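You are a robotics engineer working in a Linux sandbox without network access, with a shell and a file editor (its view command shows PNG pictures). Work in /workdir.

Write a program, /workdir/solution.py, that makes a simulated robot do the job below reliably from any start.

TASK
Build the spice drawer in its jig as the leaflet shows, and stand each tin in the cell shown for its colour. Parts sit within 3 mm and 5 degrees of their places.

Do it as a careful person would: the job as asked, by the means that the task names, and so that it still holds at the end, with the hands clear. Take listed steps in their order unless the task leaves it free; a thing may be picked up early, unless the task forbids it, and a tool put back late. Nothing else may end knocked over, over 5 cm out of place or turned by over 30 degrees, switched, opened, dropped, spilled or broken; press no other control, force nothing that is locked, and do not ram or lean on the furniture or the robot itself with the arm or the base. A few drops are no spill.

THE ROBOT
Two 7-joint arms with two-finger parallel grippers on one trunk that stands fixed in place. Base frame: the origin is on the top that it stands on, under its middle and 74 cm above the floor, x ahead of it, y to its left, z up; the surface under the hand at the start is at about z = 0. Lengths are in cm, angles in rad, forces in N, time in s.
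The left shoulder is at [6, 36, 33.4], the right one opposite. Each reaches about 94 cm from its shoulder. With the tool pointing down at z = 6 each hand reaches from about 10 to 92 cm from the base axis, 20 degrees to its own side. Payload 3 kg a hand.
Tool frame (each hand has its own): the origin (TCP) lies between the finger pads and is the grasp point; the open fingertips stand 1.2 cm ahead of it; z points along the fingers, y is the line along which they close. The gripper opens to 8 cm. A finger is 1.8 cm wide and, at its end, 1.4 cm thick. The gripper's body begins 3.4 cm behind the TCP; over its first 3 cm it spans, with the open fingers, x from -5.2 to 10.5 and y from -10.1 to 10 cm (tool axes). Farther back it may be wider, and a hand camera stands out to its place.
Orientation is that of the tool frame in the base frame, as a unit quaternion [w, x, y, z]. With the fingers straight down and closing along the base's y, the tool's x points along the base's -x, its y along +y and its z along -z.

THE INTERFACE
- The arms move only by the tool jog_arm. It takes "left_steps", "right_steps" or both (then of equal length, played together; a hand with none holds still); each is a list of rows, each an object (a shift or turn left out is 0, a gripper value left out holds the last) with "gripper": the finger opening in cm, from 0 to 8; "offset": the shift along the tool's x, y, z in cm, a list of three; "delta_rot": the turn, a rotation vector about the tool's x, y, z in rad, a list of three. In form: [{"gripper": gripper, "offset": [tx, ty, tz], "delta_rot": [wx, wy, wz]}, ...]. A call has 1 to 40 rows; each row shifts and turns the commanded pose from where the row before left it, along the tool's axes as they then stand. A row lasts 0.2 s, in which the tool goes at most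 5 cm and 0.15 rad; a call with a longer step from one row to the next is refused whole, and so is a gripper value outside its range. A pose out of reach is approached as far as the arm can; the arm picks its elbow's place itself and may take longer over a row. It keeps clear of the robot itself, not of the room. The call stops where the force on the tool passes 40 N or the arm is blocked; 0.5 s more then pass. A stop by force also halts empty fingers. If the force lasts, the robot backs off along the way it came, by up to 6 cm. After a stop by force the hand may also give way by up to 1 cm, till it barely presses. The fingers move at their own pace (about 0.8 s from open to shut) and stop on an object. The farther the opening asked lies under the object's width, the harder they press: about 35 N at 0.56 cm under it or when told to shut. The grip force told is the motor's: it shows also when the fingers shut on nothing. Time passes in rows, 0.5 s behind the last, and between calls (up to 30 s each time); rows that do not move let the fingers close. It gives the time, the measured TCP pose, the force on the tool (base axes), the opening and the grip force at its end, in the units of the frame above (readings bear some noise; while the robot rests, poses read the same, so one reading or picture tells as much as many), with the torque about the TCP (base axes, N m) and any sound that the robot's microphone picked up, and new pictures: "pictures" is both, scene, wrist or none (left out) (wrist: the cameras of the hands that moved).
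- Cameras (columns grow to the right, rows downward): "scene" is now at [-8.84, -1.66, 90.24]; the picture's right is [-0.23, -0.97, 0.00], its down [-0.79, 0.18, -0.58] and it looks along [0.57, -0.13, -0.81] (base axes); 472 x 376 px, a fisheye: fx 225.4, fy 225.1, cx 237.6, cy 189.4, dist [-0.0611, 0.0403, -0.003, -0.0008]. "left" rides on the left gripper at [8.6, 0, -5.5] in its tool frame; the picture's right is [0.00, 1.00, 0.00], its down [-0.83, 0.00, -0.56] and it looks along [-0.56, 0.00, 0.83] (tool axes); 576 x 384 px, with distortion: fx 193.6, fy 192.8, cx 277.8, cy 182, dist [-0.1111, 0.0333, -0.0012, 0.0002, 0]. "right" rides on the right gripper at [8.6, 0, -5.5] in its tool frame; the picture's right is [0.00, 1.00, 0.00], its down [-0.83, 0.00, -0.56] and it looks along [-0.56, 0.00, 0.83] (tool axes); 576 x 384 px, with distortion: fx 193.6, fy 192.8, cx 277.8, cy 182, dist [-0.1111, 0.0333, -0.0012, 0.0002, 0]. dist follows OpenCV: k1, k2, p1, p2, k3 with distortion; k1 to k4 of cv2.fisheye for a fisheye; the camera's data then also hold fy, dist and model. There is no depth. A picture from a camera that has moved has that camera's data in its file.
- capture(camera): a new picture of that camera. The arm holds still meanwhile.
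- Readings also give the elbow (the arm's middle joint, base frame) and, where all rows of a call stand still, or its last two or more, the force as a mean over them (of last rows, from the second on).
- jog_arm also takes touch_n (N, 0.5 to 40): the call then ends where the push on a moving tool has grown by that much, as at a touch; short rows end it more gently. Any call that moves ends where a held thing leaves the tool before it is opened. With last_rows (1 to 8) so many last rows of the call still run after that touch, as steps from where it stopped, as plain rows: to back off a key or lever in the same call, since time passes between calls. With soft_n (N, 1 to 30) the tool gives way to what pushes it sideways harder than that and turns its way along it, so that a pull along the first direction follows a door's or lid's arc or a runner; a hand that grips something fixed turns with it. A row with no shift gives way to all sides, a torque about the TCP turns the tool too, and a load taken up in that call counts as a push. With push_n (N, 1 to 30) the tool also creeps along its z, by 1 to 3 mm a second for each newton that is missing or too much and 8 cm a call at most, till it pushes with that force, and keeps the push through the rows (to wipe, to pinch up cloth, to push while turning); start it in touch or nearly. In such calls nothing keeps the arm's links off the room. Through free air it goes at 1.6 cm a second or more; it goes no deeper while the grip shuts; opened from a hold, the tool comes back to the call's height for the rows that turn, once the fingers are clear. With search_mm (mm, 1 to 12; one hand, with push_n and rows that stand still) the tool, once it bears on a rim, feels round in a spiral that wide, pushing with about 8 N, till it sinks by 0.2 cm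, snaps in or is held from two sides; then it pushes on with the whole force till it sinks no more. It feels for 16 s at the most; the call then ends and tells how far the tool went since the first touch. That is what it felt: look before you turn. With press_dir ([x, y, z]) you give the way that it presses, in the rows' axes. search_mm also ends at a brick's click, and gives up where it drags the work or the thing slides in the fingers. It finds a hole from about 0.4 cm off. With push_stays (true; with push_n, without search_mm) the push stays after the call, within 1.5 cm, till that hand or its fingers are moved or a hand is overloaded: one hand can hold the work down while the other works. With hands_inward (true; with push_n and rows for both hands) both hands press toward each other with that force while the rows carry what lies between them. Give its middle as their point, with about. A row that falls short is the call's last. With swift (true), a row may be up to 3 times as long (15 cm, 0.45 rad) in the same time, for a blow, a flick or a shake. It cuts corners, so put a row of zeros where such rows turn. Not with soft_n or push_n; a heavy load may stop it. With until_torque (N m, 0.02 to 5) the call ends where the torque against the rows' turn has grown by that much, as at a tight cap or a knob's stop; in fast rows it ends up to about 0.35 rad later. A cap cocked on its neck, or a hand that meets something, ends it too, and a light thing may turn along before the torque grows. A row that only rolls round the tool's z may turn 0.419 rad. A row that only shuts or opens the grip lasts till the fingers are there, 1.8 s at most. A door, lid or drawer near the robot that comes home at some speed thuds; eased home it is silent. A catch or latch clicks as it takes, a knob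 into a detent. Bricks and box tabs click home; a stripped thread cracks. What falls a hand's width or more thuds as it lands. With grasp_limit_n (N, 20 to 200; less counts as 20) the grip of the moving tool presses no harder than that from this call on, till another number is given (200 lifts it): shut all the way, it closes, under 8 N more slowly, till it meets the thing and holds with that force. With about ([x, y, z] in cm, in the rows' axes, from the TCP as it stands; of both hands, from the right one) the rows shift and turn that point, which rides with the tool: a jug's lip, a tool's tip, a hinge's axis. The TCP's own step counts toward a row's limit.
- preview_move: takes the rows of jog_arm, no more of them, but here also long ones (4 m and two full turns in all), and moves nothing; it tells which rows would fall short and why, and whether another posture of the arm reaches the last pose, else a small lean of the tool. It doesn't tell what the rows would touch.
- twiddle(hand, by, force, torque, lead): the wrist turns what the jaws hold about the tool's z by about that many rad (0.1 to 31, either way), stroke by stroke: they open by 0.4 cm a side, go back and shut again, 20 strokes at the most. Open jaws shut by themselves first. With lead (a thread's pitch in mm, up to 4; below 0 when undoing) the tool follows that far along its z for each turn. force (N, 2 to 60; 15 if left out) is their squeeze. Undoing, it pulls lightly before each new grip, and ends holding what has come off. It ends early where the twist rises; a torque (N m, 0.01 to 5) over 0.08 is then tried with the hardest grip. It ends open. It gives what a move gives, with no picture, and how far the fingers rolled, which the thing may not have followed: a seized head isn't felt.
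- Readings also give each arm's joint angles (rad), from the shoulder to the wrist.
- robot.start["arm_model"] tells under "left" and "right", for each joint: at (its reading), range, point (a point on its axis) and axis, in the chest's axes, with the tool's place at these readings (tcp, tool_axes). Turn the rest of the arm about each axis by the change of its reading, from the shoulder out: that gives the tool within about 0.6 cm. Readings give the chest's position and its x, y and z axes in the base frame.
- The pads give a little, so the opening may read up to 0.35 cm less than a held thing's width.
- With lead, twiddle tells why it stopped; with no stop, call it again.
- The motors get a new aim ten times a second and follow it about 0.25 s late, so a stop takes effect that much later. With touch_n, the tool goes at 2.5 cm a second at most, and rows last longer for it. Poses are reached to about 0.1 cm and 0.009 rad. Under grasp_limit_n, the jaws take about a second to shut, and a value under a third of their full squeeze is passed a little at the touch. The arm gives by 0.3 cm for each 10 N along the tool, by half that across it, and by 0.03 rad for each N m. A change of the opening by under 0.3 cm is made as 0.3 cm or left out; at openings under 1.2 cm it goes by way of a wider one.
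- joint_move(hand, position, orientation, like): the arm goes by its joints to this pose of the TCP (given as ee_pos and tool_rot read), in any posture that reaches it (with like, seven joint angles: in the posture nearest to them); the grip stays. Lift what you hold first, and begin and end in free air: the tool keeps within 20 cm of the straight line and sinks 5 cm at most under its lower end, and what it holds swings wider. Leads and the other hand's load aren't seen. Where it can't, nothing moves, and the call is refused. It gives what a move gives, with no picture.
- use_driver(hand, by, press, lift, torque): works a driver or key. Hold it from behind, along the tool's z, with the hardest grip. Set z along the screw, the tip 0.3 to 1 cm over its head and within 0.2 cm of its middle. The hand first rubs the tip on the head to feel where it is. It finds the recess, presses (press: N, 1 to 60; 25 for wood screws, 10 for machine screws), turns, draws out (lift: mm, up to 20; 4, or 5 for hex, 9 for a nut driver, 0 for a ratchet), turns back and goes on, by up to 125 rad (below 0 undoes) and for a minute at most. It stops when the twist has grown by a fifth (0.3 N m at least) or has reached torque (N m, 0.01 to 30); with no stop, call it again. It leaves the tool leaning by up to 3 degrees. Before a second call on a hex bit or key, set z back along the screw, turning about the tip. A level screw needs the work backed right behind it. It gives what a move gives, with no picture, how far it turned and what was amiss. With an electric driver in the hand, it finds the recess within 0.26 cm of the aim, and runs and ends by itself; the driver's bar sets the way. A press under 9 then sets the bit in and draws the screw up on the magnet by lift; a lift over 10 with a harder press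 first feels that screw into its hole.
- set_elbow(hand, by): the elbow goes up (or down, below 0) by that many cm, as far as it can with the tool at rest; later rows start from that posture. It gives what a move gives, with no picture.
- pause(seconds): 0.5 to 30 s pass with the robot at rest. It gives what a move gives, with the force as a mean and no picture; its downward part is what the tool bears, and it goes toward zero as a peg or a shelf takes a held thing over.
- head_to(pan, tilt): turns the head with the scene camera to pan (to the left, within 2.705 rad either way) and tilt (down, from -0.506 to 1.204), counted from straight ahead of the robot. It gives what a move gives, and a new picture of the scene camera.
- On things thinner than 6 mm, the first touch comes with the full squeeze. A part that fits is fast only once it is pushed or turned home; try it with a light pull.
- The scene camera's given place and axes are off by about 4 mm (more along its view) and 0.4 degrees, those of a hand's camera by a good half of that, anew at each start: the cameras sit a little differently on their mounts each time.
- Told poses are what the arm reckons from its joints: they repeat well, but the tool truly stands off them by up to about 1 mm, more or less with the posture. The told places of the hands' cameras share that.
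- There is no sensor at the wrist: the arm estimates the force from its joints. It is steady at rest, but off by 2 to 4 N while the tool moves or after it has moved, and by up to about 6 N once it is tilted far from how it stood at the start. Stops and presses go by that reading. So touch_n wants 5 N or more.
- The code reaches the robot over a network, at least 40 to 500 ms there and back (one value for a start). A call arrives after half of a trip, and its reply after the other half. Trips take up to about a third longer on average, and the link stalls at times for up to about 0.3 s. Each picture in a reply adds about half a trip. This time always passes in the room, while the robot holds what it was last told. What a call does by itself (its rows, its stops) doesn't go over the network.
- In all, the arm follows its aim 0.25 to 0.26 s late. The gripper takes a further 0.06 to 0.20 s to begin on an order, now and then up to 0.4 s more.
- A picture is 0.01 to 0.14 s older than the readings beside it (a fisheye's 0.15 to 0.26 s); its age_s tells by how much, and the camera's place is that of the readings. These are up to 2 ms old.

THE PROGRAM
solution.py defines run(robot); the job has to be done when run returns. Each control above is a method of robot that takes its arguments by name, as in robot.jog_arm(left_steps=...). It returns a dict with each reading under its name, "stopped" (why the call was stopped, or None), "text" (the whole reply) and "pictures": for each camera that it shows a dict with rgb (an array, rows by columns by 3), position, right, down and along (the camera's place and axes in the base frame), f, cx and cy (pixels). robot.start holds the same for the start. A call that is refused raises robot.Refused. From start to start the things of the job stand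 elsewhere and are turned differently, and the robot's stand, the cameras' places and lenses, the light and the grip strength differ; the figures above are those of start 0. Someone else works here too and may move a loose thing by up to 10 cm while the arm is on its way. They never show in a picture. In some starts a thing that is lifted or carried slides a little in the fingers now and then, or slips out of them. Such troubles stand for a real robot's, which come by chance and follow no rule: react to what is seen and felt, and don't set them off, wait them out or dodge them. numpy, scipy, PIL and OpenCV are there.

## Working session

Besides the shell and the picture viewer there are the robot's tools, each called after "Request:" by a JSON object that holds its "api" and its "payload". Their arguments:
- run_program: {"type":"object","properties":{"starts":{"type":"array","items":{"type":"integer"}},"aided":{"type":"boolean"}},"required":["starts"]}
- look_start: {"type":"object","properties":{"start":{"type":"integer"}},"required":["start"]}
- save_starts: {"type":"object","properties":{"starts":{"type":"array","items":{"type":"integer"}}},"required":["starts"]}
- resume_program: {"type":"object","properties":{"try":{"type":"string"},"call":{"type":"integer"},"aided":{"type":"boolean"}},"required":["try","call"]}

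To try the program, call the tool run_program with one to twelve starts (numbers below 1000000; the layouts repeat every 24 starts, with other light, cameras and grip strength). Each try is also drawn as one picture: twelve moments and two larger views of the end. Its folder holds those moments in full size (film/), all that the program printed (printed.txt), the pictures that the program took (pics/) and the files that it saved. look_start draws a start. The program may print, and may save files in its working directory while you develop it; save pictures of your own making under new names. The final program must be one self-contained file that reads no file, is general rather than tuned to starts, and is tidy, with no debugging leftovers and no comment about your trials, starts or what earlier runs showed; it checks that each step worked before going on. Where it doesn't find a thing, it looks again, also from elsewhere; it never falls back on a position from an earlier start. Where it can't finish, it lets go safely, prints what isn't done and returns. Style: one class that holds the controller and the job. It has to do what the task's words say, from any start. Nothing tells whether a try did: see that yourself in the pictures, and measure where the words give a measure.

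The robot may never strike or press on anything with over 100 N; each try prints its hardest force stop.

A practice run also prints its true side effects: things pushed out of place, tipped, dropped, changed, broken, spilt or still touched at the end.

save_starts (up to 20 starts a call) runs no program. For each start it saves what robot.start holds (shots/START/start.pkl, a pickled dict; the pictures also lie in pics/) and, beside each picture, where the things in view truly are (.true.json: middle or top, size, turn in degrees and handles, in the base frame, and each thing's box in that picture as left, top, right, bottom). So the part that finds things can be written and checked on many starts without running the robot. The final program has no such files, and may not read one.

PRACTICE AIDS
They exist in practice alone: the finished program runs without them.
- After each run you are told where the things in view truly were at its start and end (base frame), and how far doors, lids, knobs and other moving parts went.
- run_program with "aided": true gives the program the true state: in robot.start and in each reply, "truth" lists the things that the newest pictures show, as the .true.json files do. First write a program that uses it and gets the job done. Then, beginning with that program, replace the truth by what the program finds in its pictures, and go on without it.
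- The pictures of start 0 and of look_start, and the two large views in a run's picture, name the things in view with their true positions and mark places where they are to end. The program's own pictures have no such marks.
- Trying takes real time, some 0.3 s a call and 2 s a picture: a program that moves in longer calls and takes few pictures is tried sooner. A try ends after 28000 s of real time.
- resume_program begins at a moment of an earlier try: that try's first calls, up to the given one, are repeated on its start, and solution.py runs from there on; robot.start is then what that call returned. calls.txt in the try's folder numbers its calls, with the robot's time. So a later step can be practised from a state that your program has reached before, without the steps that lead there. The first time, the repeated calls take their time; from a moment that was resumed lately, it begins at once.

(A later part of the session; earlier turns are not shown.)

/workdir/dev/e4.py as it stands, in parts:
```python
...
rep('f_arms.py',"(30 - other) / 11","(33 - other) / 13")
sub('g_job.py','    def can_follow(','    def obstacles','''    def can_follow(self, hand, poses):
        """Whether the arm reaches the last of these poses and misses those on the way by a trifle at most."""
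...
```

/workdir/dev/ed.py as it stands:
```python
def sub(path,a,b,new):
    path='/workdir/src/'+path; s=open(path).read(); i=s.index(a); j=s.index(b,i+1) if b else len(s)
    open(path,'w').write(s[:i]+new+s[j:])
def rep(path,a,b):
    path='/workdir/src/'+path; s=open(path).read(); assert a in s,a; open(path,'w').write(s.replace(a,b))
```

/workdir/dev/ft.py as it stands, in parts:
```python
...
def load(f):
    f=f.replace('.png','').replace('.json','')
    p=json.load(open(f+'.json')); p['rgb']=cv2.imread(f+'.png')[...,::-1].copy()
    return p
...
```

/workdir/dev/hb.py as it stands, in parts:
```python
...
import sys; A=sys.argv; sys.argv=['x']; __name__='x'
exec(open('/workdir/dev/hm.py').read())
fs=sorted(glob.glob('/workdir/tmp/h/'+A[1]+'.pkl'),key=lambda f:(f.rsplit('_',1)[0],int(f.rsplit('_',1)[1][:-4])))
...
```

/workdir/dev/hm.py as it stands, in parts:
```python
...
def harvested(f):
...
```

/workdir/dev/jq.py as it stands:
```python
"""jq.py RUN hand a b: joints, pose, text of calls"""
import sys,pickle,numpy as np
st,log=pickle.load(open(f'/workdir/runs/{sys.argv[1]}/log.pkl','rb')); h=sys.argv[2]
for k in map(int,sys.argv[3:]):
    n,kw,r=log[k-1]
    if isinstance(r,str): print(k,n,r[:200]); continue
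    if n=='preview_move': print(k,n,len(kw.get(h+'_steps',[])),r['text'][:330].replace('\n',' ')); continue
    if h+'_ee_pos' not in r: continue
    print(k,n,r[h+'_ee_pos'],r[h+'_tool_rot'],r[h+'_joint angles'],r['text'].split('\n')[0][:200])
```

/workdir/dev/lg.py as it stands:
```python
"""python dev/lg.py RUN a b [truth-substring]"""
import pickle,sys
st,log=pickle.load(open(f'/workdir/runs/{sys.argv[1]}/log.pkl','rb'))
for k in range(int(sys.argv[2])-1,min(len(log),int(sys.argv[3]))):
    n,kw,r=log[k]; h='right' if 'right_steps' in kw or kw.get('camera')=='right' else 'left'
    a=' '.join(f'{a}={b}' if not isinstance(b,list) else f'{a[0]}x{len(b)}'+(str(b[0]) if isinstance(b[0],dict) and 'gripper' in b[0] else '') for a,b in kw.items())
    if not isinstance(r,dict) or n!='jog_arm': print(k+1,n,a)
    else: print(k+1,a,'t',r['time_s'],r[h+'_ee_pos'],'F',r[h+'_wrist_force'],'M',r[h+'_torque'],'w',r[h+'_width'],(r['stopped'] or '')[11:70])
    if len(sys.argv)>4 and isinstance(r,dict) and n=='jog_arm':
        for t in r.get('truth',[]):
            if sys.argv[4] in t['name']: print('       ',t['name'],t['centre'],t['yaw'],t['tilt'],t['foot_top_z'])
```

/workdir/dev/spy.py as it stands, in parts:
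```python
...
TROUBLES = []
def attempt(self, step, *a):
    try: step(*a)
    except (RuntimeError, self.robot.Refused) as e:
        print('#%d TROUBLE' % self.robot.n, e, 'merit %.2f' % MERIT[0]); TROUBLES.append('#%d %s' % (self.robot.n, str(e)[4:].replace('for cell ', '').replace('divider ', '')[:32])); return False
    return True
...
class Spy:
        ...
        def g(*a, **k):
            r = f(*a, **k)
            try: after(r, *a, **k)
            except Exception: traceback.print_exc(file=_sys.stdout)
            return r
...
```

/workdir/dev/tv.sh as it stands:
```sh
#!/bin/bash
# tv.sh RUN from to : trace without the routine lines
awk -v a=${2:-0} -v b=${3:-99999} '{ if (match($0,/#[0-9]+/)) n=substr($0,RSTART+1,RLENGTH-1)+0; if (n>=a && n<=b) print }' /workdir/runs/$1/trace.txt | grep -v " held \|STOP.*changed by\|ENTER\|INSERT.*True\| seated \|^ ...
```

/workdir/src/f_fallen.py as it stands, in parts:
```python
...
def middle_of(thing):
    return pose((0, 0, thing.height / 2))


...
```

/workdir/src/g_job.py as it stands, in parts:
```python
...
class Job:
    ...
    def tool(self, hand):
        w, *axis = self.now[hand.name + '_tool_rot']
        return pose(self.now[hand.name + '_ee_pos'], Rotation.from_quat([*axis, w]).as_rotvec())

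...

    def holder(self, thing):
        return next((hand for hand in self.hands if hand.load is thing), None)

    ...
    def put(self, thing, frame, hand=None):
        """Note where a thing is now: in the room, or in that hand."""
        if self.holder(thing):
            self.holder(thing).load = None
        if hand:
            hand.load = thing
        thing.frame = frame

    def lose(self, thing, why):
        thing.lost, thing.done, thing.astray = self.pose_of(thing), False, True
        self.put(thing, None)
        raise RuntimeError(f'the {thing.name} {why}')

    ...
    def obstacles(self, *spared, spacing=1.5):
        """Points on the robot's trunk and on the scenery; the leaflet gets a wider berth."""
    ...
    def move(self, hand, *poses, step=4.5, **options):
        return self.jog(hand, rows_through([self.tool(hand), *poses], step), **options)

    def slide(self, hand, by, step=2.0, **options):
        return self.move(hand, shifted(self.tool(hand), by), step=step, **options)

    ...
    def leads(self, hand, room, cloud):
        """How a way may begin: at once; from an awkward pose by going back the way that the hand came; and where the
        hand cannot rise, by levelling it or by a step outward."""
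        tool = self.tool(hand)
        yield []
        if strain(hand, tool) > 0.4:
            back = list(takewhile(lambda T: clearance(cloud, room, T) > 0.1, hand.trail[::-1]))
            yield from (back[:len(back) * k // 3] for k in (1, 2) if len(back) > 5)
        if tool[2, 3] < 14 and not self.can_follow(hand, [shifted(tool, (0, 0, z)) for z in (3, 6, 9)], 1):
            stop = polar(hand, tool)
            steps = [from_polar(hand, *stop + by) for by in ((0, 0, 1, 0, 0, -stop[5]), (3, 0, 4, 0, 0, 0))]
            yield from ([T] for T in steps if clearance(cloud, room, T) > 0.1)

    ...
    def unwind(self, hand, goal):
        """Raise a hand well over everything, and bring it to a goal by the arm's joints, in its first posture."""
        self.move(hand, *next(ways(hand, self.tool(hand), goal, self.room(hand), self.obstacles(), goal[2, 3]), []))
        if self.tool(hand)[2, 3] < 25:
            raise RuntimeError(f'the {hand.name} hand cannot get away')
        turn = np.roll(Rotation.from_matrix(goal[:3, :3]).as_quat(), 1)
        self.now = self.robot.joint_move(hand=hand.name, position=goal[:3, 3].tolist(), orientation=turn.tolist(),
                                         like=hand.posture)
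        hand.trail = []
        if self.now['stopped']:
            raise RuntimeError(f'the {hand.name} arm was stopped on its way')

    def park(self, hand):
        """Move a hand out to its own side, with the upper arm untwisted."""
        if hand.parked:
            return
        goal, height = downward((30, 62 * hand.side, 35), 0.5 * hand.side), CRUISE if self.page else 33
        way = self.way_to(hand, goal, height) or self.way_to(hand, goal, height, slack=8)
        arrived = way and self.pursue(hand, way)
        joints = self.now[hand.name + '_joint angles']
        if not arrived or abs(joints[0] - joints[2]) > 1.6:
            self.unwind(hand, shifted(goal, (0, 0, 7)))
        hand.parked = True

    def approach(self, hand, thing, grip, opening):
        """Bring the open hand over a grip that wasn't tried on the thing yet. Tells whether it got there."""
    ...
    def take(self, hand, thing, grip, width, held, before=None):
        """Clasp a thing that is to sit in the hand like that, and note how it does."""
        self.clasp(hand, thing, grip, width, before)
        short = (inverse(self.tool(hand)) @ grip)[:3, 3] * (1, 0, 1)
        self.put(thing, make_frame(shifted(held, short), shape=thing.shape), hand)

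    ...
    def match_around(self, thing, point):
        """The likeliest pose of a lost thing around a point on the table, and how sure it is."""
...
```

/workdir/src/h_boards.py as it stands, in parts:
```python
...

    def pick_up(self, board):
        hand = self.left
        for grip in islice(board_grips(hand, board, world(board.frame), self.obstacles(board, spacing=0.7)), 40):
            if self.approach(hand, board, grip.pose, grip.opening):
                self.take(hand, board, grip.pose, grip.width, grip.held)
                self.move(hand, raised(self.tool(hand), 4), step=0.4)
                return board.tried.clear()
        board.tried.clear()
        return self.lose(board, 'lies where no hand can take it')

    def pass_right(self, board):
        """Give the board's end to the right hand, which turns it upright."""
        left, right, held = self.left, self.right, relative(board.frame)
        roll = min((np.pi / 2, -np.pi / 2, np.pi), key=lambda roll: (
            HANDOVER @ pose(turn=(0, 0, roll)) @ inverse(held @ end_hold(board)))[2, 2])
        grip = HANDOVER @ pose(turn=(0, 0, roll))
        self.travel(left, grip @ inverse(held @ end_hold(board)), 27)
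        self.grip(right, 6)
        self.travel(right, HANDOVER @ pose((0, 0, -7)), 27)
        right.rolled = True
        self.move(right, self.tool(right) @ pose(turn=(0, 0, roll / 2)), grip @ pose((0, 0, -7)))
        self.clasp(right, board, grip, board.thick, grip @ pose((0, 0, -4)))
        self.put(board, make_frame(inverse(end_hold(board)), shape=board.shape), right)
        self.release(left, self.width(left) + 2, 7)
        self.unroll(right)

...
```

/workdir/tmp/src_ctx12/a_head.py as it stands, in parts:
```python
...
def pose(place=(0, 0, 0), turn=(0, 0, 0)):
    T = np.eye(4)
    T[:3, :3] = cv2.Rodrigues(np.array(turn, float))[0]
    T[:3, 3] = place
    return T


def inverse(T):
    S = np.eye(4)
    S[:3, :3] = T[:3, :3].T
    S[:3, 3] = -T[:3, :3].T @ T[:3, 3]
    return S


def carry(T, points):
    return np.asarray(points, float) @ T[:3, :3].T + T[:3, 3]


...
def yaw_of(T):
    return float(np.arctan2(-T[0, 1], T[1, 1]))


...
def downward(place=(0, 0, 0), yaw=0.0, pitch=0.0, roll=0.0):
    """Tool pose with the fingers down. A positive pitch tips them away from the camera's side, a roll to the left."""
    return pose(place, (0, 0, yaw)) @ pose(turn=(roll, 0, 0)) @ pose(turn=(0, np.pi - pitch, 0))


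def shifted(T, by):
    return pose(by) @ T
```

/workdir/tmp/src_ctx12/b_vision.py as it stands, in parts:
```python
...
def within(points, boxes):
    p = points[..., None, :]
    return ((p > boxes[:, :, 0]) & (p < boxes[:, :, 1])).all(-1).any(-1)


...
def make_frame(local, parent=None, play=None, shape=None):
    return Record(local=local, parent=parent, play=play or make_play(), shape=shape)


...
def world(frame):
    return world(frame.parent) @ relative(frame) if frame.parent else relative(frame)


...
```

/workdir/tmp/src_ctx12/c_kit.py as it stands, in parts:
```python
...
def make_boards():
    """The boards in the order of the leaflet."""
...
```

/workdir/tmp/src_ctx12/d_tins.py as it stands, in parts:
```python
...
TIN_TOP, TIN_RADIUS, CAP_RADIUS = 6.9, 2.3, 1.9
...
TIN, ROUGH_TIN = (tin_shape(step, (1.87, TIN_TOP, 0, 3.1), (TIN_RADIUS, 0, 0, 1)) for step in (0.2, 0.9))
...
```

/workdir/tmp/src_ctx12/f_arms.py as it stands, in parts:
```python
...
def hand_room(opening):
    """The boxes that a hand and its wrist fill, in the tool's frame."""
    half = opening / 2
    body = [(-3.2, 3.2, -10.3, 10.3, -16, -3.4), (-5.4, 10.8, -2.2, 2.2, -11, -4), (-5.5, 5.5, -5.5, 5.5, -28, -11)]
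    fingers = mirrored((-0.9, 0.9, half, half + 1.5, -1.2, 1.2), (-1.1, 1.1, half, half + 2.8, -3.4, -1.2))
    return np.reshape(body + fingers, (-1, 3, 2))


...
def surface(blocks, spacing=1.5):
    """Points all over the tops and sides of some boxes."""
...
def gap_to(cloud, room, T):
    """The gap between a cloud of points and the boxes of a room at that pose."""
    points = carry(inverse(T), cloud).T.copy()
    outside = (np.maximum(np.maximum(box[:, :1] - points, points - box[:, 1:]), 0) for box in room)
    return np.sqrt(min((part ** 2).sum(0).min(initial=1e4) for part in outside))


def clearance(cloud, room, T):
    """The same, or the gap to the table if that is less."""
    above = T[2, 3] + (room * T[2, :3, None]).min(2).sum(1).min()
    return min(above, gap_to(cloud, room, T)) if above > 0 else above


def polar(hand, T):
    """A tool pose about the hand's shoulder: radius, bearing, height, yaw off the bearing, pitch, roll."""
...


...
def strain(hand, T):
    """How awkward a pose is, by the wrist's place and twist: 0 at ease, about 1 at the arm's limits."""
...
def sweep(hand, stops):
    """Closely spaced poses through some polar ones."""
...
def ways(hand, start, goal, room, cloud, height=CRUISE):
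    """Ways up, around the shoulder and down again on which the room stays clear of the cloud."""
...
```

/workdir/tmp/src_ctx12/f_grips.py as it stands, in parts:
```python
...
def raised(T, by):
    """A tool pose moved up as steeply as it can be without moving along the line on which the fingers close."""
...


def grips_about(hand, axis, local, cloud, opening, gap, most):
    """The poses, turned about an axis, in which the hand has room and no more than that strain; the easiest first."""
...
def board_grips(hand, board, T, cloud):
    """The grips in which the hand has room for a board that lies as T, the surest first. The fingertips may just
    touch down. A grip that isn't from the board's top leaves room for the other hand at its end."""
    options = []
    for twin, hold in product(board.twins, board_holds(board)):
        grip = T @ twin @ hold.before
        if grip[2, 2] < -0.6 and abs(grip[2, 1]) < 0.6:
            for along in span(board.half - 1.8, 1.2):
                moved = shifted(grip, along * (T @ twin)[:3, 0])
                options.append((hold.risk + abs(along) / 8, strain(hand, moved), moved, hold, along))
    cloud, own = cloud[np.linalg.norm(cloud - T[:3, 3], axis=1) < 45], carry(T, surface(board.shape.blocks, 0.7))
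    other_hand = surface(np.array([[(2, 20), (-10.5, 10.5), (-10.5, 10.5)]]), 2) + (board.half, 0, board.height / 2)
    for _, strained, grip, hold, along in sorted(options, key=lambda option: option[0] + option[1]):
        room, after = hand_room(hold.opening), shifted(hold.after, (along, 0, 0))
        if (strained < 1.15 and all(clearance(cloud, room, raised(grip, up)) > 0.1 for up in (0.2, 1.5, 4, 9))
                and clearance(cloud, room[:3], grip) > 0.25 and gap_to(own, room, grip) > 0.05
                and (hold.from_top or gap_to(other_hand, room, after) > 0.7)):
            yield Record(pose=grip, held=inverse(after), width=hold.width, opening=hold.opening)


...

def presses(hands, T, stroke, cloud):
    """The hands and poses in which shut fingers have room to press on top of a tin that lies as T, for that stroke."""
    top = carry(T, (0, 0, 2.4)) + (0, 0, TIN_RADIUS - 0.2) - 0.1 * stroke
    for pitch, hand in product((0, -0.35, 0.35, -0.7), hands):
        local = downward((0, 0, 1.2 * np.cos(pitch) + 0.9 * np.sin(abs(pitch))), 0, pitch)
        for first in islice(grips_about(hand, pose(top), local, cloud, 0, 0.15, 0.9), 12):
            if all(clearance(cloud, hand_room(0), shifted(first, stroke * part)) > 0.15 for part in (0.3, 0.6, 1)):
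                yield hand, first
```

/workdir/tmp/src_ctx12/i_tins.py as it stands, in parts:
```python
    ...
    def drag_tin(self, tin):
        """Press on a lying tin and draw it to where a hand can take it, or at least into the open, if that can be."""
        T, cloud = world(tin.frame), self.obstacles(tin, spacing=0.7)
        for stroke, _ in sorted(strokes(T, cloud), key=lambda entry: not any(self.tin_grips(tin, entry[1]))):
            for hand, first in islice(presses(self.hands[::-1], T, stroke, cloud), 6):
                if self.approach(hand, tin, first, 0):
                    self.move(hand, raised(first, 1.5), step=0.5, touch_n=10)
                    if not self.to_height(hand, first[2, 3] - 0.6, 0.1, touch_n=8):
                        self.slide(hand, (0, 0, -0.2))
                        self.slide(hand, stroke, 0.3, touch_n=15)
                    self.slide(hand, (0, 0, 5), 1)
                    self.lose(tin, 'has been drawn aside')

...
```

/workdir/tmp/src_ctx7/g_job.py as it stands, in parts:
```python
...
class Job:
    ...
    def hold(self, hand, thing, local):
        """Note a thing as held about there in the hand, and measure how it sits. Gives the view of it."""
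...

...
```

```bash
cd /workdir; cat dev/dragtest.py | head -30; cd dev; python - <<'E'
from ed import *
rep('g_job.py','''    def holder(self, thing):''','''    def joints(self, hand):
        return self.now[hand.name + '_joint angles']

    def holder(self, thing):''')
rep('g_job.py','''        if strain(hand, tool) > 0.4:
''','''        if strain(hand, tool) > 0.4 or abs(self.joints(hand)[4]) > 1.6:
''')
rep('g_job.py','''        joints = self.now[hand.name + '_joint angles']
        if not arrived or abs(joints[0] - joints[2]) > 1.6:
''','''        if not arrived or abs(self.joints(hand)[0] - self.joints(hand)[2]) > 1.6:
''')
rep('g_job.py','''        """Raise a hand well over everything, and bring it to a goal by the arm's joints, in its first posture."""
        self.move(hand, *next(ways(hand, self.tool(hand), goal, self.room(hand), self.obstacles(), goal[2, 3]), []))
        if self.tool(hand)[2, 3] < 25:
''','''        """Raise a hand well over everything, if need be with its wrist straightened, and bring it to a goal by the
        arm's joints, in its first posture."""
        room, cloud = self.room(hand), self.obstacles()
        self.move(hand, *next(ways(hand, self.tool(hand), goal, room, cloud, goal[2, 3]), []))
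        stop = polar(hand, self.tool(hand))
        if stop[2] < 25:
            rise = sweep(hand, [stop, np.r_[stop[:2], 30, 0, 1.0, 0]])
            self.move(hand, *takewhile(lambda T: clearance(cloud, room, T) > 0.5, rise))
        if self.tool(hand)[2, 3] < 25:
''')
rep('f_grips.py','''                and clearance(cloud, room[:3], grip) > 0.25 and gap_to(own, room, grip) > 0.05
''','''                and clearance(cloud, room[:3], grip) > 0.25 and gap_to(own, room, grip) > 0.05
                and gap_to(cloud, hand_room(hold.width + 0.3), grip) > 0
''')
sub('f_grips.py','def presses(',None,'''def pokes(hands, tip, stroke, cloud):
    """The hands and poses in which shut fingers have room to reach that point, and for a stroke from there."""
    for pitch, hand in product((0, -0.35, 0.35, -0.7), hands):
        local = downward((0, 0, 1.2 * np.cos(pitch) + 0.9 * np.sin(abs(pitch))), 0, pitch)
        for first in islice(grips_about(hand, pose(tip), local, cloud, 0, 0.15, 0.9), 12):
            if all(clearance(cloud, hand_room(0), shifted(first, stroke * part)) > 0.15 for part in (0.3, 0.6, 1)):
                yield hand, first


def pushes(hand, board, T, cloud, home):
    """The poses and strokes by which shut fingers can push a board that lies as T to where the hand can take it, and
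    not much farther from a point. The shortest first."""
    def clashes(by):
        return within(carry(inverse(shifted(T, by)), cloud), board.shape.blocks + (0.15, -0.15)).sum()

    own = carry(T, surface(board.shape.blocks, 0.7))
    for length, bearing in product((1.5, 3.5, 6, 9), yaw_of(T) + np.arange(4) * np.pi / 2):
        way = np.array([np.cos(bearing), np.sin(bearing), 0])
        rear, by = own[own @ way < (own @ way).min() + 0.3].mean(0), length * way
        if (max(clashes(by * part) for part in (0.3, 0.6, 1)) <= 1.2 * clashes(0 * by) + 2
                and np.linalg.norm(T[:3, 3] + by - home) < np.linalg.norm(T[:3, 3] - home) + 3
                and any(board_grips(hand, board, shifted(T, 0.9 * by), cloud))):
            for behind, down in product((2, 1.3), (0.7, 0.35, 0.1)):
                stroke = by + (behind - 1) * way
                for _, first in pokes([hand], rear - behind * way - (0, 0, down), stroke, cloud):
                    if all(gap_to(own, hand_room(0), raised(first, up)) > 0.15 for up in (0, 2, 5)):
                        yield first, stroke
''')
rep('i_tins.py','''            for hand, first in islice(presses(self.hands[::-1], T, stroke, cloud), 6):
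''','''            top = carry(T, (0, 0, 2.4)) + (0, 0, TIN_RADIUS - 0.2) - 0.1 * stroke
            for hand, first in islice(pokes(self.hands[::-1], top, stroke, cloud), 6):
''')
sub('h_boards.py','    def pick_up(','    def pass_right','''    def pick_up(self, board):
        """Take a board from where it has fallen or, if the hand has no room there, push it into the open."""
        hand, T, cloud = self.left, world(board.frame), self.obstacles(board, spacing=0.7)
        for grip in islice(board_grips(hand, board, T, cloud), 40):
            if self.approach(hand, board, grip.pose, grip.opening):
                self.take(hand, board, grip.pose, grip.width, grip.held)
                self.move(hand, raised(self.tool(hand), 4), step=0.4)
                return board.tried.clear()
        for first, stroke in islice(pushes(hand, board, T, cloud, carry(world(self.jig), (9, 0, 0))), 40):
            if self.approach(hand, board, first, 0):
                if all(self.move(hand, raised(first, up), step=0.4, touch_n=10) for up in (2.3, 0)):
                    self.slide(hand, stroke, 0.3, touch_n=12)
                    self.slide(hand, -0.3 * stroke / np.linalg.norm(stroke))
                self.slide(hand, (0, 0, 5), 1)
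                self.lose(board, 'has been pushed aside')
        board.tried.clear()
        return self.lose(board, 'lies where no hand can take it')

''')
E
cd ..; ./mk.sh; cat > dev/pb.py <<'E'
import sys; A=sys.argv; sys.argv=['x']; __name__='x'
exec(open('/workdir/dev/hm.py').read())
for n in A[1:]:
    job,views,b,point,T=harvested(f'/workdir/tmp/h/{n}.pkl')
    if b.lane is None: b.lane=world(job.jig)@b.racked
    P,m=job.match_around(b,point); print(n,b.name,'m %.2f'%m,(P@middle_of(b))[:3,3],'t%.0f'%np.degrees(np.arccos(P[2,2])))
    job.put(b,make_frame(P,shape=b.shape)); cloud=job.obstacles(b,spacing=0.7); t0=time.process_time()
    G=list(islice(board_grips(job.left,b,P,cloud),5)); print(' grips',len(G),[(g.pose[:3,3].round(1),round(g.opening,1)) for g in G[:2]],'%.1fs'%(time.process_time()-t0))
    for f,s in islice(pushes(job.left,b,P,cloud,carry(world(job.jig),(9,0,0))),0,40,10): print(' push',f[:3,3].round(1),polar(job.left,f)[3:].round(2),s.round(1),'%.1fs'%(time.process_time()-t0))
E
export OMP_NUM_THREADS=1 OPENBLAS_NUM_THREADS=1; ls tmp/h | grep "042_start8[78]"| tr '\n' ' '; python dev/pb.py 042_start87_115 042_start88_189 042_start88_236 042_start88_255
```

```text
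def script(job):
    job.survey(0); hand = job.right; R = job.robot
    P = np.array([world(t.frame)[:3, 3] for t in job.tins])
    def room(k): return min(np.sort(np.linalg.norm(P - P[k], axis=1))[1], 30) - 5 * (P[k, 0] < 35)
    k = max(range(10), key=room); tin = job.tins[k]; p = P[k]; print('tin', p, room(k))
    for j in range(10):
        if j != k and np.linalg.norm(P[j] - p) < 17: job.tins[j].near = True; job.move_tin(job.tins[j])
    job.grip(hand, 6); job.travel(hand, downward((p[0], p[1], 12), 0.3)); job.to_height(hand, 6.6); job.grip(hand, 0); job.to_height(hand, 10)
    job.move(hand, downward((p[0] + 4, p[1] + 8, 10), 0.3, -1.0)); job.to_height(hand, 5.0, 0.3, touch_n=8); job.grip(hand, 7); job.to_height(hand, 12); job.move(hand, downward((p[0], p[1] + 8, 14), 0.3)); job.grip(hand, 0); p = p + (0, 8, 0)
    job.put(tin, None); last = [p]
    def truth():
        R.pause(seconds=1); r = R.capture(camera='right'); t = min((t for t in r['truth'] if 'tin' in t['name'] and t['tilt'] > 45), key=lambda t: np.linalg.norm(np.subtract(t['centre'], last[0])))
        last[0] = c = np.array(t['centre']); a = np.radians(t['yaw'] + 90); return c, np.array([np.cos(a), np.sin(a), 0])
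    for force, along, across, step, yawq in ((.2, 4, 0, .3, 0), (.2, -4, 0, .3, 0), (.2, 0, 4, .3, 0), (.2, 0, -4, .3, 0), (.2, 4, 4, .3, 0), (.2, 0, -7, .3, 0), (.2, -4, 2.5, .3, 1), (6, 4, 0, .3, 0), (6, -4, -4, .3, 0), (6, 0, 7, .3, 0), (6, 3, -3, .3, 1)):
        c, ax = truth(); side = np.cross((0, 0, 1), ax); yaw = np.arctan2(ax[1], ax[0]) + yawq * np.pi / 2; yaw = wrap(2 * (yaw - 0.4)) / 2 + 0.4
        top = c - side * np.sign(across) * (0.6 if yawq else 1.0)
        job.move(hand, downward((*top[:2], 9), yaw), step=2); job.to_height(hand, 6.3, 0.5); job.to_height(hand, 5.2, 0.1, touch_n=8); z = job.tool(hand)[2, 3]; F = job.now['right_wrist_force']
        force < 1 and job.slide(hand, (0, 0, -force)); F = job.now['right_wrist_force']; ok = job.slide(hand, along * ax + across * side, step, **({'touch_n': 15} if force < 1 else {'push_n': force})); F2 = job.now['right_wrist_force']; job.to_height(hand, 10, 1)
        c2, ax2 = truth(); TROUBLES.append('F%.1f want %d %d step %.1f q%d z %.2f F %s %s ok %s: along %.1f across %.1f turn %.0f\n' % (force, along, across, step, yawq, z, F, F2, ok, (c2 - c) @ ax, (c2 - c) @ side, np.degrees(np.arcsin(np.cross(ax, ax2)[2]))))
042_start87_115.pkl 042_start87_128.pkl 042_start87_141.pkl 042_start87_154.pkl 042_start87_83.pkl 042_start88_153.pkl 042_start88_189.pkl 042_start88_210.pkl 042_start88_223.pkl 042_start88_236.pkl 042_start88_255.pkl 042_start88_82.pkl 042_start87_115 right side m 0.71 [36.956 19.919  2.406] t91
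 grips 0 [] 2.5s
 push [49.4 19.8  3.5] [-0.51  0.    0.  ] [-10.    0.4   0. ] 23.1s
 push [48.7 19.8  3.5] [0.36 0.   0.  ] [-9.3  0.3  0. ] 23.7s
042_start88_189 right side m 0.57 [37.148 23.433  3.501] t54
 grips 0 [] 7.8s
 push [24.7 23.4  4.3] [-0.63 -0.35  0.  ] [10.  0.  0.] 67.8s
 push [24.7 23.4  4.9] [-0.98 -0.35  0.  ] [10.  0.  0.] 68.0s
 push [49.5 23.4  4.4] [1.85 0.   0.  ] [-10.  -0.   0.] 71.0s
 push [49.5 23.4  4.6] [2.03 0.   0.  ] [-10.  -0.   0.] 71.2s
042_start88_236 right side m 0.61 [37.177 23.727  3.381] t46
 grips 0 [] 8.9s
 push [24.8 23.7  4.1] [-0.99 -0.35  0.  ] [10.  0.  0.] 70.0s
 push [49.6 23.7  4.7] [-1.12 -0.35  0.  ] [-10.  -0.   0.] 75.6s
042_start88_255 right side m 0.67 [37.208 23.735  3.339] t46
 grips 0 [] 8.6s
 push [24.8 23.8  4. ] [-0.99 -0.35  0.  ] [10.  -0.1  0. ] 69.0s
```

```bash
cd /workdir; export OMP_NUM_THREADS=1 OPENBLAS_NUM_THREADS=1; cat > dev/res.py <<'E'
def restore(job):
    import glob
    for f in glob.glob('/workdir/tmp/res/*.pkl'):
        st = pickle.load(open(f, 'rb')); st = st[0] if isinstance(st, tuple) else st
        if all(np.allclose(st['now'][h + '_ee_pos'], job.now[h + '_ee_pos'], atol=0.06) for h in ('left', 'right')) and abs(st['now']['time_s'] - job.now['time_s']) < 40:
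            now = job.now; vars(job).update(st); job.now = now; print('restored', f); break
    else: raise ValueError('no state')
    for t in job.tins:
        t.shape = TIN
        if t.frame: t.frame.shape = TIN
    for b, n in zip(job.boards, make_boards()):
        b.shape = n.shape
        if b.frame: b.frame.shape = n.shape
        if b.lane is None: b.lane = world(job.jig) @ b.racked
    for t in job.tins + job.boards: t.steps = 0
def script(job):
    restore(job)
    things = job.boards + job.tins
    todo = [t for t in things if not t.frame or job.holder(t)] or [t for t in things if not t.done][:1]
    while thing := next(iter([t for t in things if job.holder(t) or not t.frame] + [t for t in todo if not t.done]), None):
        thing.steps += 1
        if thing.steps > 14: TROUBLES.append('GIVEUP'); break
        job.attempt(job.unroll, job.right)
        job.attempt(job.locate if not thing.frame else job.move_tin if thing.shape is TIN else job.mount_board, thing)
E
mkdir -p tmp/res; cp tmp/h/042_start87_115.pkl tmp/h/042_start88_189.pkl tmp/res/; python dev/snap.py 043_start96 423; cp tmp/st_043_start96_423.pkl tmp/res/; cat mk.sh; ./mk.sh dev/spy.py dev/res.py
```

```text
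#!/bin/bash
cd /workdir; cat src/[a-z]_*.py "$@" > solution.py; python -m pyflakes solution.py 2>/dev/null; python -c "import solution"saved 423
```

Request:
{"api": "resume_program", "payload": {"try": "042_start87", "call": 113, "aided": true}}

```text
start 87: the program crashed; ended at 180 s after 0 calls; force stops 0; side effects: none; picture: runs/044_start87/film.png
truly, at the start (base frame, cm): drawer side middle [37.1, 18.5, 3.2], turned 0.0 degrees; drawer side middle [37.1, 22.2, 3.2], turned 0.0 degrees; drawer back middle [37.5, 25.9, 3.2], turned 0.0 degrees; long divider middle [37.5, 29.6, 2.4], turned 0.0 degrees; long divider middle [37.5, 33.3, 2.4], turned 0.0 degrees; short divider middle [29.0, 37.0, 2.4], turned 0.0 degrees; short divider middle [29.0, 40.7, 2.4], turned 0.0 degrees; short divider middle [45.9, 37.0, 2.4], turned 0.0 degrees; short divider middle [45.9, 40.7, 2.4], turned 0.0 degrees; paprika tin middle [70.4, -31.9, 3.5], turned -84.0 degrees; sage tin middle [20.2, -41.3, 3.5], turned -125.0 degrees; turmeric tin middle [21.4, -26.7, 3.5], turned -114.0 degrees; pepper tin middle [31.6, -40.3, 3.5], turned -141.0 degrees; mace tin middle [29.6, -53.2, 3.5], turned 39.0 degrees; juniper tin middle [33.1, -31.5, 3.5], turned -68.0 degrees; salt tin middle [19.1, -2.2, 3.5], turned -162.0 degrees
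truly, at the end (base frame, cm): drawer side middle [39.7, 12.3, 3.4], turned 0.0 degrees; drawer side middle [37.0, 19.9, 2.4], turned 0.0 degrees; drawer back middle [37.5, 25.9, 3.2], turned 0.0 degrees; long divider middle [37.5, 29.6, 2.4], turned 0.0 degrees; long divider middle [37.5, 33.3, 2.4], turned 0.0 degrees; short divider middle [29.0, 37.0, 2.4], turned 0.0 degrees; short divider middle [29.0, 40.7, 2.4], turned 0.0 degrees; short divider middle [45.9, 37.0, 2.4], turned 0.0 degrees; short divider middle [45.9, 40.7, 2.4], turned 0.0 degrees; paprika tin middle [70.4, -31.9, 3.5], turned -84.0 degrees; sage tin middle [20.2, -41.3, 3.5], turned -125.0 degrees; turmeric tin middle [21.4, -26.7, 3.5], turned -114.0 degrees; pepper tin middle [31.6, -40.3, 3.5], turned -141.0 degrees; mace tin middle [29.6, -53.2, 3.5], turned 39.0 degrees; juniper tin middle [33.1, -31.5, 3.5], turned -68.0 degrees; salt tin middle [19.1, -2.2, 3.5], turned -162.0 degrees
Traceback (most recent call last):
  File "solution.py", line 2156, in run
    job = Job(spy); trace(job, spy); t0 = _time.process_time(); globals()['JOB'] = job
  File "solution.py", line 1122, in __init__
    self.left, self.right = self.hands = [make_hand(robot.start, name) for name in ('left', 'right')]
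                                          ~~~~~~~~~^^^^^^^^^^^^^^^^^^^
  File "solution.py", line 639, in make_hand
    told = inverse(tool) @ told_pose(start['pictures'][name])
                                     ~~~~~~~~~~~~~~~~~^^^^^^
KeyError: 'left'
```

```bash
cd /workdir; echo "make_hand = lambda *a: None" >> dev/res.py; ./mk.sh dev/spy.py dev/res.py; python dev/lg.py 042_start88 186 189 | cut -c1-80;  python dev/lg.py 042_start87 113 115 | cut -c1-80
```

```text
186 capture camera=left
187 preview_move lx7
188 lx7 t 368.4 [44.89, 12.94, 20.97] F [2.1, 2.3, -1.1] M [-0.03, 0.35, 0.11] w
189 capture camera=left
113 preview_move lx18
114 lx18 t 183.9 [45.92, 10.63, 21.01] F [0.8, 0.2, 0.7] M [-0.11, -0.2, -0.07] 
115 capture camera=left
```

Request:
{"api": "resume_program", "payload": {"try": "042_start87", "call": 114, "aided": true}}

```text
start 87: the program ran to its end; ended at 394 s after 105 calls; force stops 0; side effects: none; picture: runs/045_start87/film.png
truly, at the start (base frame, cm): drawer side middle [37.1, 18.5, 3.2], turned 0.0 degrees; drawer side middle [37.1, 22.2, 3.2], turned 0.0 degrees; drawer back middle [37.5, 25.9, 3.2], turned 0.0 degrees; long divider middle [37.5, 29.6, 2.4], turned 0.0 degrees; long divider middle [37.5, 33.3, 2.4], turned 0.0 degrees; short divider middle [29.0, 37.0, 2.4], turned 0.0 degrees; short divider middle [29.0, 40.7, 2.4], turned 0.0 degrees; short divider middle [45.9, 37.0, 2.4], turned 0.0 degrees; short divider middle [45.9, 40.7, 2.4], turned 0.0 degrees; paprika tin middle [70.4, -31.9, 3.5], turned -84.0 degrees; sage tin middle [20.2, -41.3, 3.5], turned -125.0 degrees; turmeric tin middle [21.4, -26.7, 3.5], turned -114.0 degrees; pepper tin middle [31.6, -40.3, 3.5], turned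 -141.0 degrees; mace tin middle [29.6, -53.2, 3.5], turned 39.0 degrees; juniper tin middle [33.1, -31.5, 3.5], turned -68.0 degrees; salt tin middle [19.1, -2.2, 3.5], turned -162.0 degrees
truly, at the end (base frame, cm): drawer side middle [39.7, 12.3, 3.4], turned 0.0 degrees; drawer side middle [39.5, -18.3, 3.4], turned 0.0 degrees; drawer back middle [37.5, 25.9, 3.2], turned 0.0 degrees; long divider middle [37.5, 29.6, 2.4], turned 0.0 degrees; long divider middle [37.5, 33.3, 2.4], turned 0.0 degrees; short divider middle [29.0, 37.0, 2.4], turned 0.0 degrees; short divider middle [29.0, 40.7, 2.4], turned 0.0 degrees; paprika tin middle [70.4, -31.9, 3.5], turned -84.0 degrees; sage tin middle [20.2, -41.3, 3.5], turned -125.0 degrees; turmeric tin middle [21.4, -26.7, 3.5], turned -114.0 degrees; pepper tin middle [31.6, -40.3, 3.5], turned -141.0 degrees; mace tin middle [29.6, -53.2, 3.5], turned 39.0 degrees; juniper tin middle [33.1, -31.5, 3.5], turned -68.0 degrees; salt tin middle [19.1, -2.2, 3.5], turned -162.0 degrees; cloves tin middle [45.5, -30.0, 3.5], turned -56.0 degrees; basil tin middle [57.9, -36.0, 3.5], turned -33.0 degrees
END|2|0|cpu 49||#21 right side has been pushed aside
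```

Request:
{"api": "resume_program", "payload": {"try": "042_start88", "call": 188, "aided": true}}

```text
start 88: the program ran to its end; ended at 728 s after 141 calls; force stops 0; side effects: drawer side is still touched; picture: runs/046_start88/film.png
truly, at the start (base frame, cm): drawer side middle [37.1, 18.5, 3.2], turned 0.0 degrees; drawer side middle [37.1, 22.2, 3.2], turned 0.0 degrees; drawer back middle [37.5, 25.9, 3.2], turned 0.0 degrees; long divider middle [37.5, 29.6, 2.4], turned 0.0 degrees; long divider middle [37.5, 33.3, 2.4], turned 0.0 degrees; short divider middle [29.0, 37.0, 2.4], turned 0.0 degrees; short divider middle [29.0, 40.7, 2.4], turned 0.0 degrees; short divider middle [45.9, 37.0, 2.4], turned 0.0 degrees; short divider middle [45.9, 40.7, 2.4], turned 0.0 degrees; paprika tin middle [37.6, -48.7, 3.5], turned -133.0 degrees; sage tin middle [22.7, -41.1, 3.5], turned 32.0 degrees; turmeric tin middle [17.0, -18.1, 3.5], turned -160.0 degrees; pepper tin middle [25.7, -26.8, 3.5], turned 94.0 degrees; mace tin middle [36.7, -31.8, 3.5], turned -95.0 degrees; juniper tin middle [44.7, -38.7, 3.5], turned 124.0 degrees; salt tin middle [20.3, -1.8, 3.5], turned -4.0 degrees
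truly, at the end (base frame, cm): drawer side middle [39.5, 12.3, 3.4], turned 0.0 degrees; drawer side middle [46.6, 25.8, 11.8], turned 0.0 degrees; drawer back middle [37.9, 26.2, 3.3], turned 0.0 degrees; long divider middle [37.5, 29.6, 2.4], turned 0.0 degrees; long divider middle [37.5, 33.3, 2.4], turned 0.0 degrees; short divider middle [29.0, 37.0, 2.4], turned 0.0 degrees; short divider middle [29.0, 40.7, 2.4], turned 0.0 degrees; short divider middle [45.9, 37.0, 2.4], turned 0.0 degrees; short divider middle [45.9, 40.7, 2.4], turned 0.0 degrees; paprika tin middle [37.6, -48.7, 3.5], turned -133.0 degrees; sage tin middle [22.7, -41.1, 3.5], turned 32.0 degrees; turmeric tin middle [17.0, -18.1, 3.5], turned -160.0 degrees; pepper tin middle [25.7, -26.8, 3.5], turned 94.0 degrees; mace tin middle [36.7, -31.8, 3.5], turned -95.0 degrees; juniper tin middle [44.7, -38.7, 3.5], turned 124.0 degrees; salt tin middle [20.3, -1.8, 3.5], turned -4.0 degrees
END|1|0|cpu 227||#65 right side lies where no hand ca|#86 right side has been pushed aside|#120 right side is not between the fi|#141 left hand finds no way|#141 left hand finds no way|#141 left hand finds no way|#141 left hand finds no way|#141 left hand finds no way|#141 left hand finds no way|#141 left hand finds no way|GIVEUP
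```

Request:
{"api": "resume_program", "payload": {"try": "043_start96", "call": 421}}

```text
start 96: the program ran to its end; ended at 811 s after 18 calls; force stops 0; side effects: none; picture: runs/047_start96/film.png
truly, at the start (base frame, cm): drawer side middle [37.1, 38.5, 3.2], turned 0.0 degrees; drawer side middle [37.1, 42.2, 3.2], turned 0.0 degrees; drawer back middle [37.5, 45.9, 3.2], turned 0.0 degrees; long divider middle [37.5, 49.6, 2.4], turned 0.0 degrees; long divider middle [37.5, 53.3, 2.4], turned 0.0 degrees; short divider middle [29.0, 57.0, 2.4], turned 0.0 degrees; short divider middle [29.0, 60.7, 2.4], turned 0.0 degrees; short divider middle [45.9, 57.0, 2.4], turned 0.0 degrees; short divider middle [45.9, 60.7, 2.4], turned 0.0 degrees; paprika tin middle [32.3, -7.1, 3.5], turned -70.0 degrees; sage tin middle [9.0, -9.4, 3.5], turned 18.0 degrees; turmeric tin middle [13.5, 5.2, 3.5], turned 130.0 degrees; pepper tin middle [22.1, -30.0, 3.5], turned -4.0 degrees; mace tin middle [36.5, -25.0, 3.5], turned 91.0 degrees; juniper tin middle [37.3, -18.2, 3.5], turned 11.0 degrees; salt tin middle [16.0, 21.6, 3.5], turned 71.0 degrees
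truly, at the end (base frame, cm): drawer side middle [39.5, 32.3, 3.4], turned 0.0 degrees; drawer side middle [39.5, 1.7, 3.4], turned 0.0 degrees; drawer back middle [47.5, 16.9, 3.4], turned -90.0 degrees; long divider middle [41.2, 17.0, 2.6], turned -90.0 degrees; long divider middle [35.2, 17.0, 2.6], turned -90.0 degrees; short divider middle [40.6, 20.0, 2.6], turned -1.0 degrees; short divider middle [40.6, 26.0, 2.6], turned 0.0 degrees; short divider middle [40.6, 8.0, 2.6], turned 0.0 degrees; short divider middle [40.6, 14.0, 2.6], turned 0.0 degrees; paprika tin middle [44.2, 28.9, 4.3], turned -20.0 degrees; sage tin middle [44.3, 23.1, 4.3], turned -132.0 degrees; turmeric tin middle [44.1, 16.9, 4.3], turned 94.0 degrees; pepper tin middle [22.1, -30.0, 3.5], turned -4.0 degrees; mace tin middle [36.5, -25.0, 3.5], turned 91.0 degrees; juniper tin middle [37.3, -18.2, 3.5], turned 11.0 degrees; salt tin middle [16.0, 21.6, 3.5], turned 71.0 degrees
END|9|3|cpu 1|
```

```bash
cd /workdir; dev/tv.sh 046_start88 0 999 150 | grep -v "SOUND" | cut -c1-170 | head -40; echo; python dev/lg.py 047_start96 1 18 | cut -c1-100; python dev/jq.py 047_start96 left 1 2 3 4 5 6 | cut -c1-200
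```

```text
restored /workdir/tmp/res/042_start88_189.pkl
#13 MATCH right side [37.33 22.14] merit 0.26 [37.02 24.69 5.62] yaw -1 tilt 54 T drawer [37.2, 23.6, 3.3] y0.0 t133 [1.1, 5.6]
#26 MATCH right side [31.33 27.14] merit 0.41 [36.69 25.39 6.75] yaw 0 tilt 49 T drawer [37.5, 26.2, 3.3] y0.0 t10 [0.6, 5.9]
#39 MATCH right side [36.69 25.39] merit 0.40 [37.03 25.58 6.3] yaw -0 tilt 65 T drawer [37.5, 26.2, 3.3] y0.0 t10 [0.6, 5.9]
#52 MATCH right side [37.33 2.14] merit 0.60 [37.22 23.58 3.68] yaw 2 tilt 41 T drawer [37.2, 23.6, 3.3] y0.0 t133 [1.1, 5.6]
#65 MATCH right side [37.22 23.58] merit 0.57 [36.49 23.71 3.32] yaw -1 tilt 47 T drawer [37.2, 23.6, 3.3] y0.0 t133 [1.1, 5.6]
#65 TROUBLE the right side lies where no hand can take it merit 0.64
#78 MATCH right side [36.51 21.83] merit 0.66 [37.22 23.72 3.33] yaw -0 tilt 46 T drawer [37.2, 23.6, 3.3] y0.0 t133 [1.1, 5.6]
#81 PLAN right side [37.22 21.85 1.52] left [22.46 -0.58 4. -0.99 -0.35 0.] open 0.0 strain 0.72 1
#86 TROUBLE the right side has been pushed aside merit 0.65
#99 MATCH right side [37.22 21.85] merit 0.64 [46.4 23.48 3.61] yaw 0 tilt 53 T drawer [46.6, 23.6, 3.3] y0.0 t133 [1.1, 5.6]
#112 MATCH right side [46.4 23.48] merit 0.67 [46.7 23.72 3.3] yaw 0 tilt 46 T drawer [46.6, 23.6, 3.3] y0.0 t133 [1.1, 5.6]
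#115 PLAN right side [46.68 21.86 1.49] left [49.16 -0.23 4.73 0.22 -0.01 -0.35] open 3.6 strain 0.04 2
#120 TROUBLE the right side is not between the fingers merit 0.65
#133 MATCH right side [46.68 21.86] merit 0.69 [46.67 23.7 3.32] yaw 0 tilt 46 T drawer [46.7, 23.6, 3.3] y0.0 t133 [1.1, 5.6]
#136 PLAN right side [46.66 21.83 1.52] left [50.28 -0.22 4.9 0.22 -0.31 -0.5] open 3.2 strain 0.04 3
 #139 took left w 1.43 tool in thing [8.56 0. 4.88 -0. -284.16 -0.]
#141 TROUBLE the left hand finds no way merit 0.67
#141 TROUBLE the left hand finds no way merit 0.67
#141 TROUBLE the left hand finds no way merit 0.67
#141 TROUBLE the left hand finds no way merit 0.67
#141 TROUBLE the left hand finds no way merit 0.67
#141 TROUBLE the left hand finds no way merit 0.67
#141 TROUBLE the left hand finds no way merit 0.67

1 preview_move lx20
2 preview_move lx27
3 preview_move lx31
4 lx1{'gripper': 5.6} t 780.0 [44.11, 23.13, 12.76] F [2.2, -0.4, -0.8] M [-0.06, 0.01, 0.19] w 5.56
5 lx39 t 788.9 [13.53, 5.29, 11.77] F [0.2, 0.4, 1.2] M [-0.41, -0.08, 0.23] w 5.56 
6 capture camera=left
7 lx6 touch_n=10 t 791.2 [13.48, 5.22, 9.13] F [1.1, -0.8, 0.8] M [-0.08, -0.04, 0.24] w 5.56 
8 lx5 touch_n=10 t 792.9 [13.48, 5.23, 6.82] F [0.1, -0.1, -0.3] M [-0.23, -0.09, 0.29] w 5.56 
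9 lx1{'gripper': 0.0} t 794.7 [13.48, 5.23, 6.81] F [-0.2, -0.2, -0.6] M [-0.23, -0.09, 0.23] w 3.71
10 preview_move lx25
11 lx24 t 800.4 [44.15, 17.12, 14.24] F [-1.8, 0.6, -2.2] M [-0.19, -0.12, 0.17] w 3.67 
12 capture camera=left
13 lx3 t 802.2 [44.14, 17.07, 13.57] F [2.0, 0.8, -1.4] M [-0.28, 0.08, 0.31] w 3.67 
14 lx10 touch_n=10 t 804.9 [44.01, 17.03, 8.76] F [-0.2, -0.7, 0.1] M [-0.15, -0.14, 0.22] w 3.67 
15 lx11 touch_n=7 t 807.5 [44.08, 17.02, 7.63] F [-1.9, 0.1, 0.9] M [-0.27, -0.27, 0.14] w 3.67 row 
16 lx1{'gripper': 4.6} t 809.1 [44.07, 17.03, 7.62] F [-1.8, 0.2, 0.3] M [-0.26, -0.29, 0.15] w 4.58
17 lx4 t 810.6 [44.01, 17.09, 12.6] F [0.8, -1.0, -0.2] M [-0.19, -0.03, 0.02] w 4.58 
18 capture camera=left
1 preview_move 20 left hand would fall short: row 7, 8, 9, 10, 11, 12 (row 7: joint 5, 6 at its end (1 is at the shoulder); short by 2.2 cm and 0.105 rad; another posture of the arm reaches the last p
2 preview_move 27 left hand would fall short: row 5, 6, 7, 10, 13, 15, 18 (row 5: joint 5, 6 at its end (1 is at the shoulder); short by 1.0 cm and 0.07 rad; another posture of the arm reaches the las
3 preview_move 31 every row is in reach
4 jog_arm [44.11, 23.13, 12.76] [0.262, -0.252, 0.929, 0.073] [1.522, 0.468, -0.817, 2.409, 2.473, -0.321, -1.196] time_s: 780.0
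5 jog_arm [13.53, 5.29, 11.77] [-0.148, 0.088, 0.985, 0.012] [1.553, -0.141, -0.304, 2.883, 0.415, 0.574, 0.705] time_s: 788.9
```

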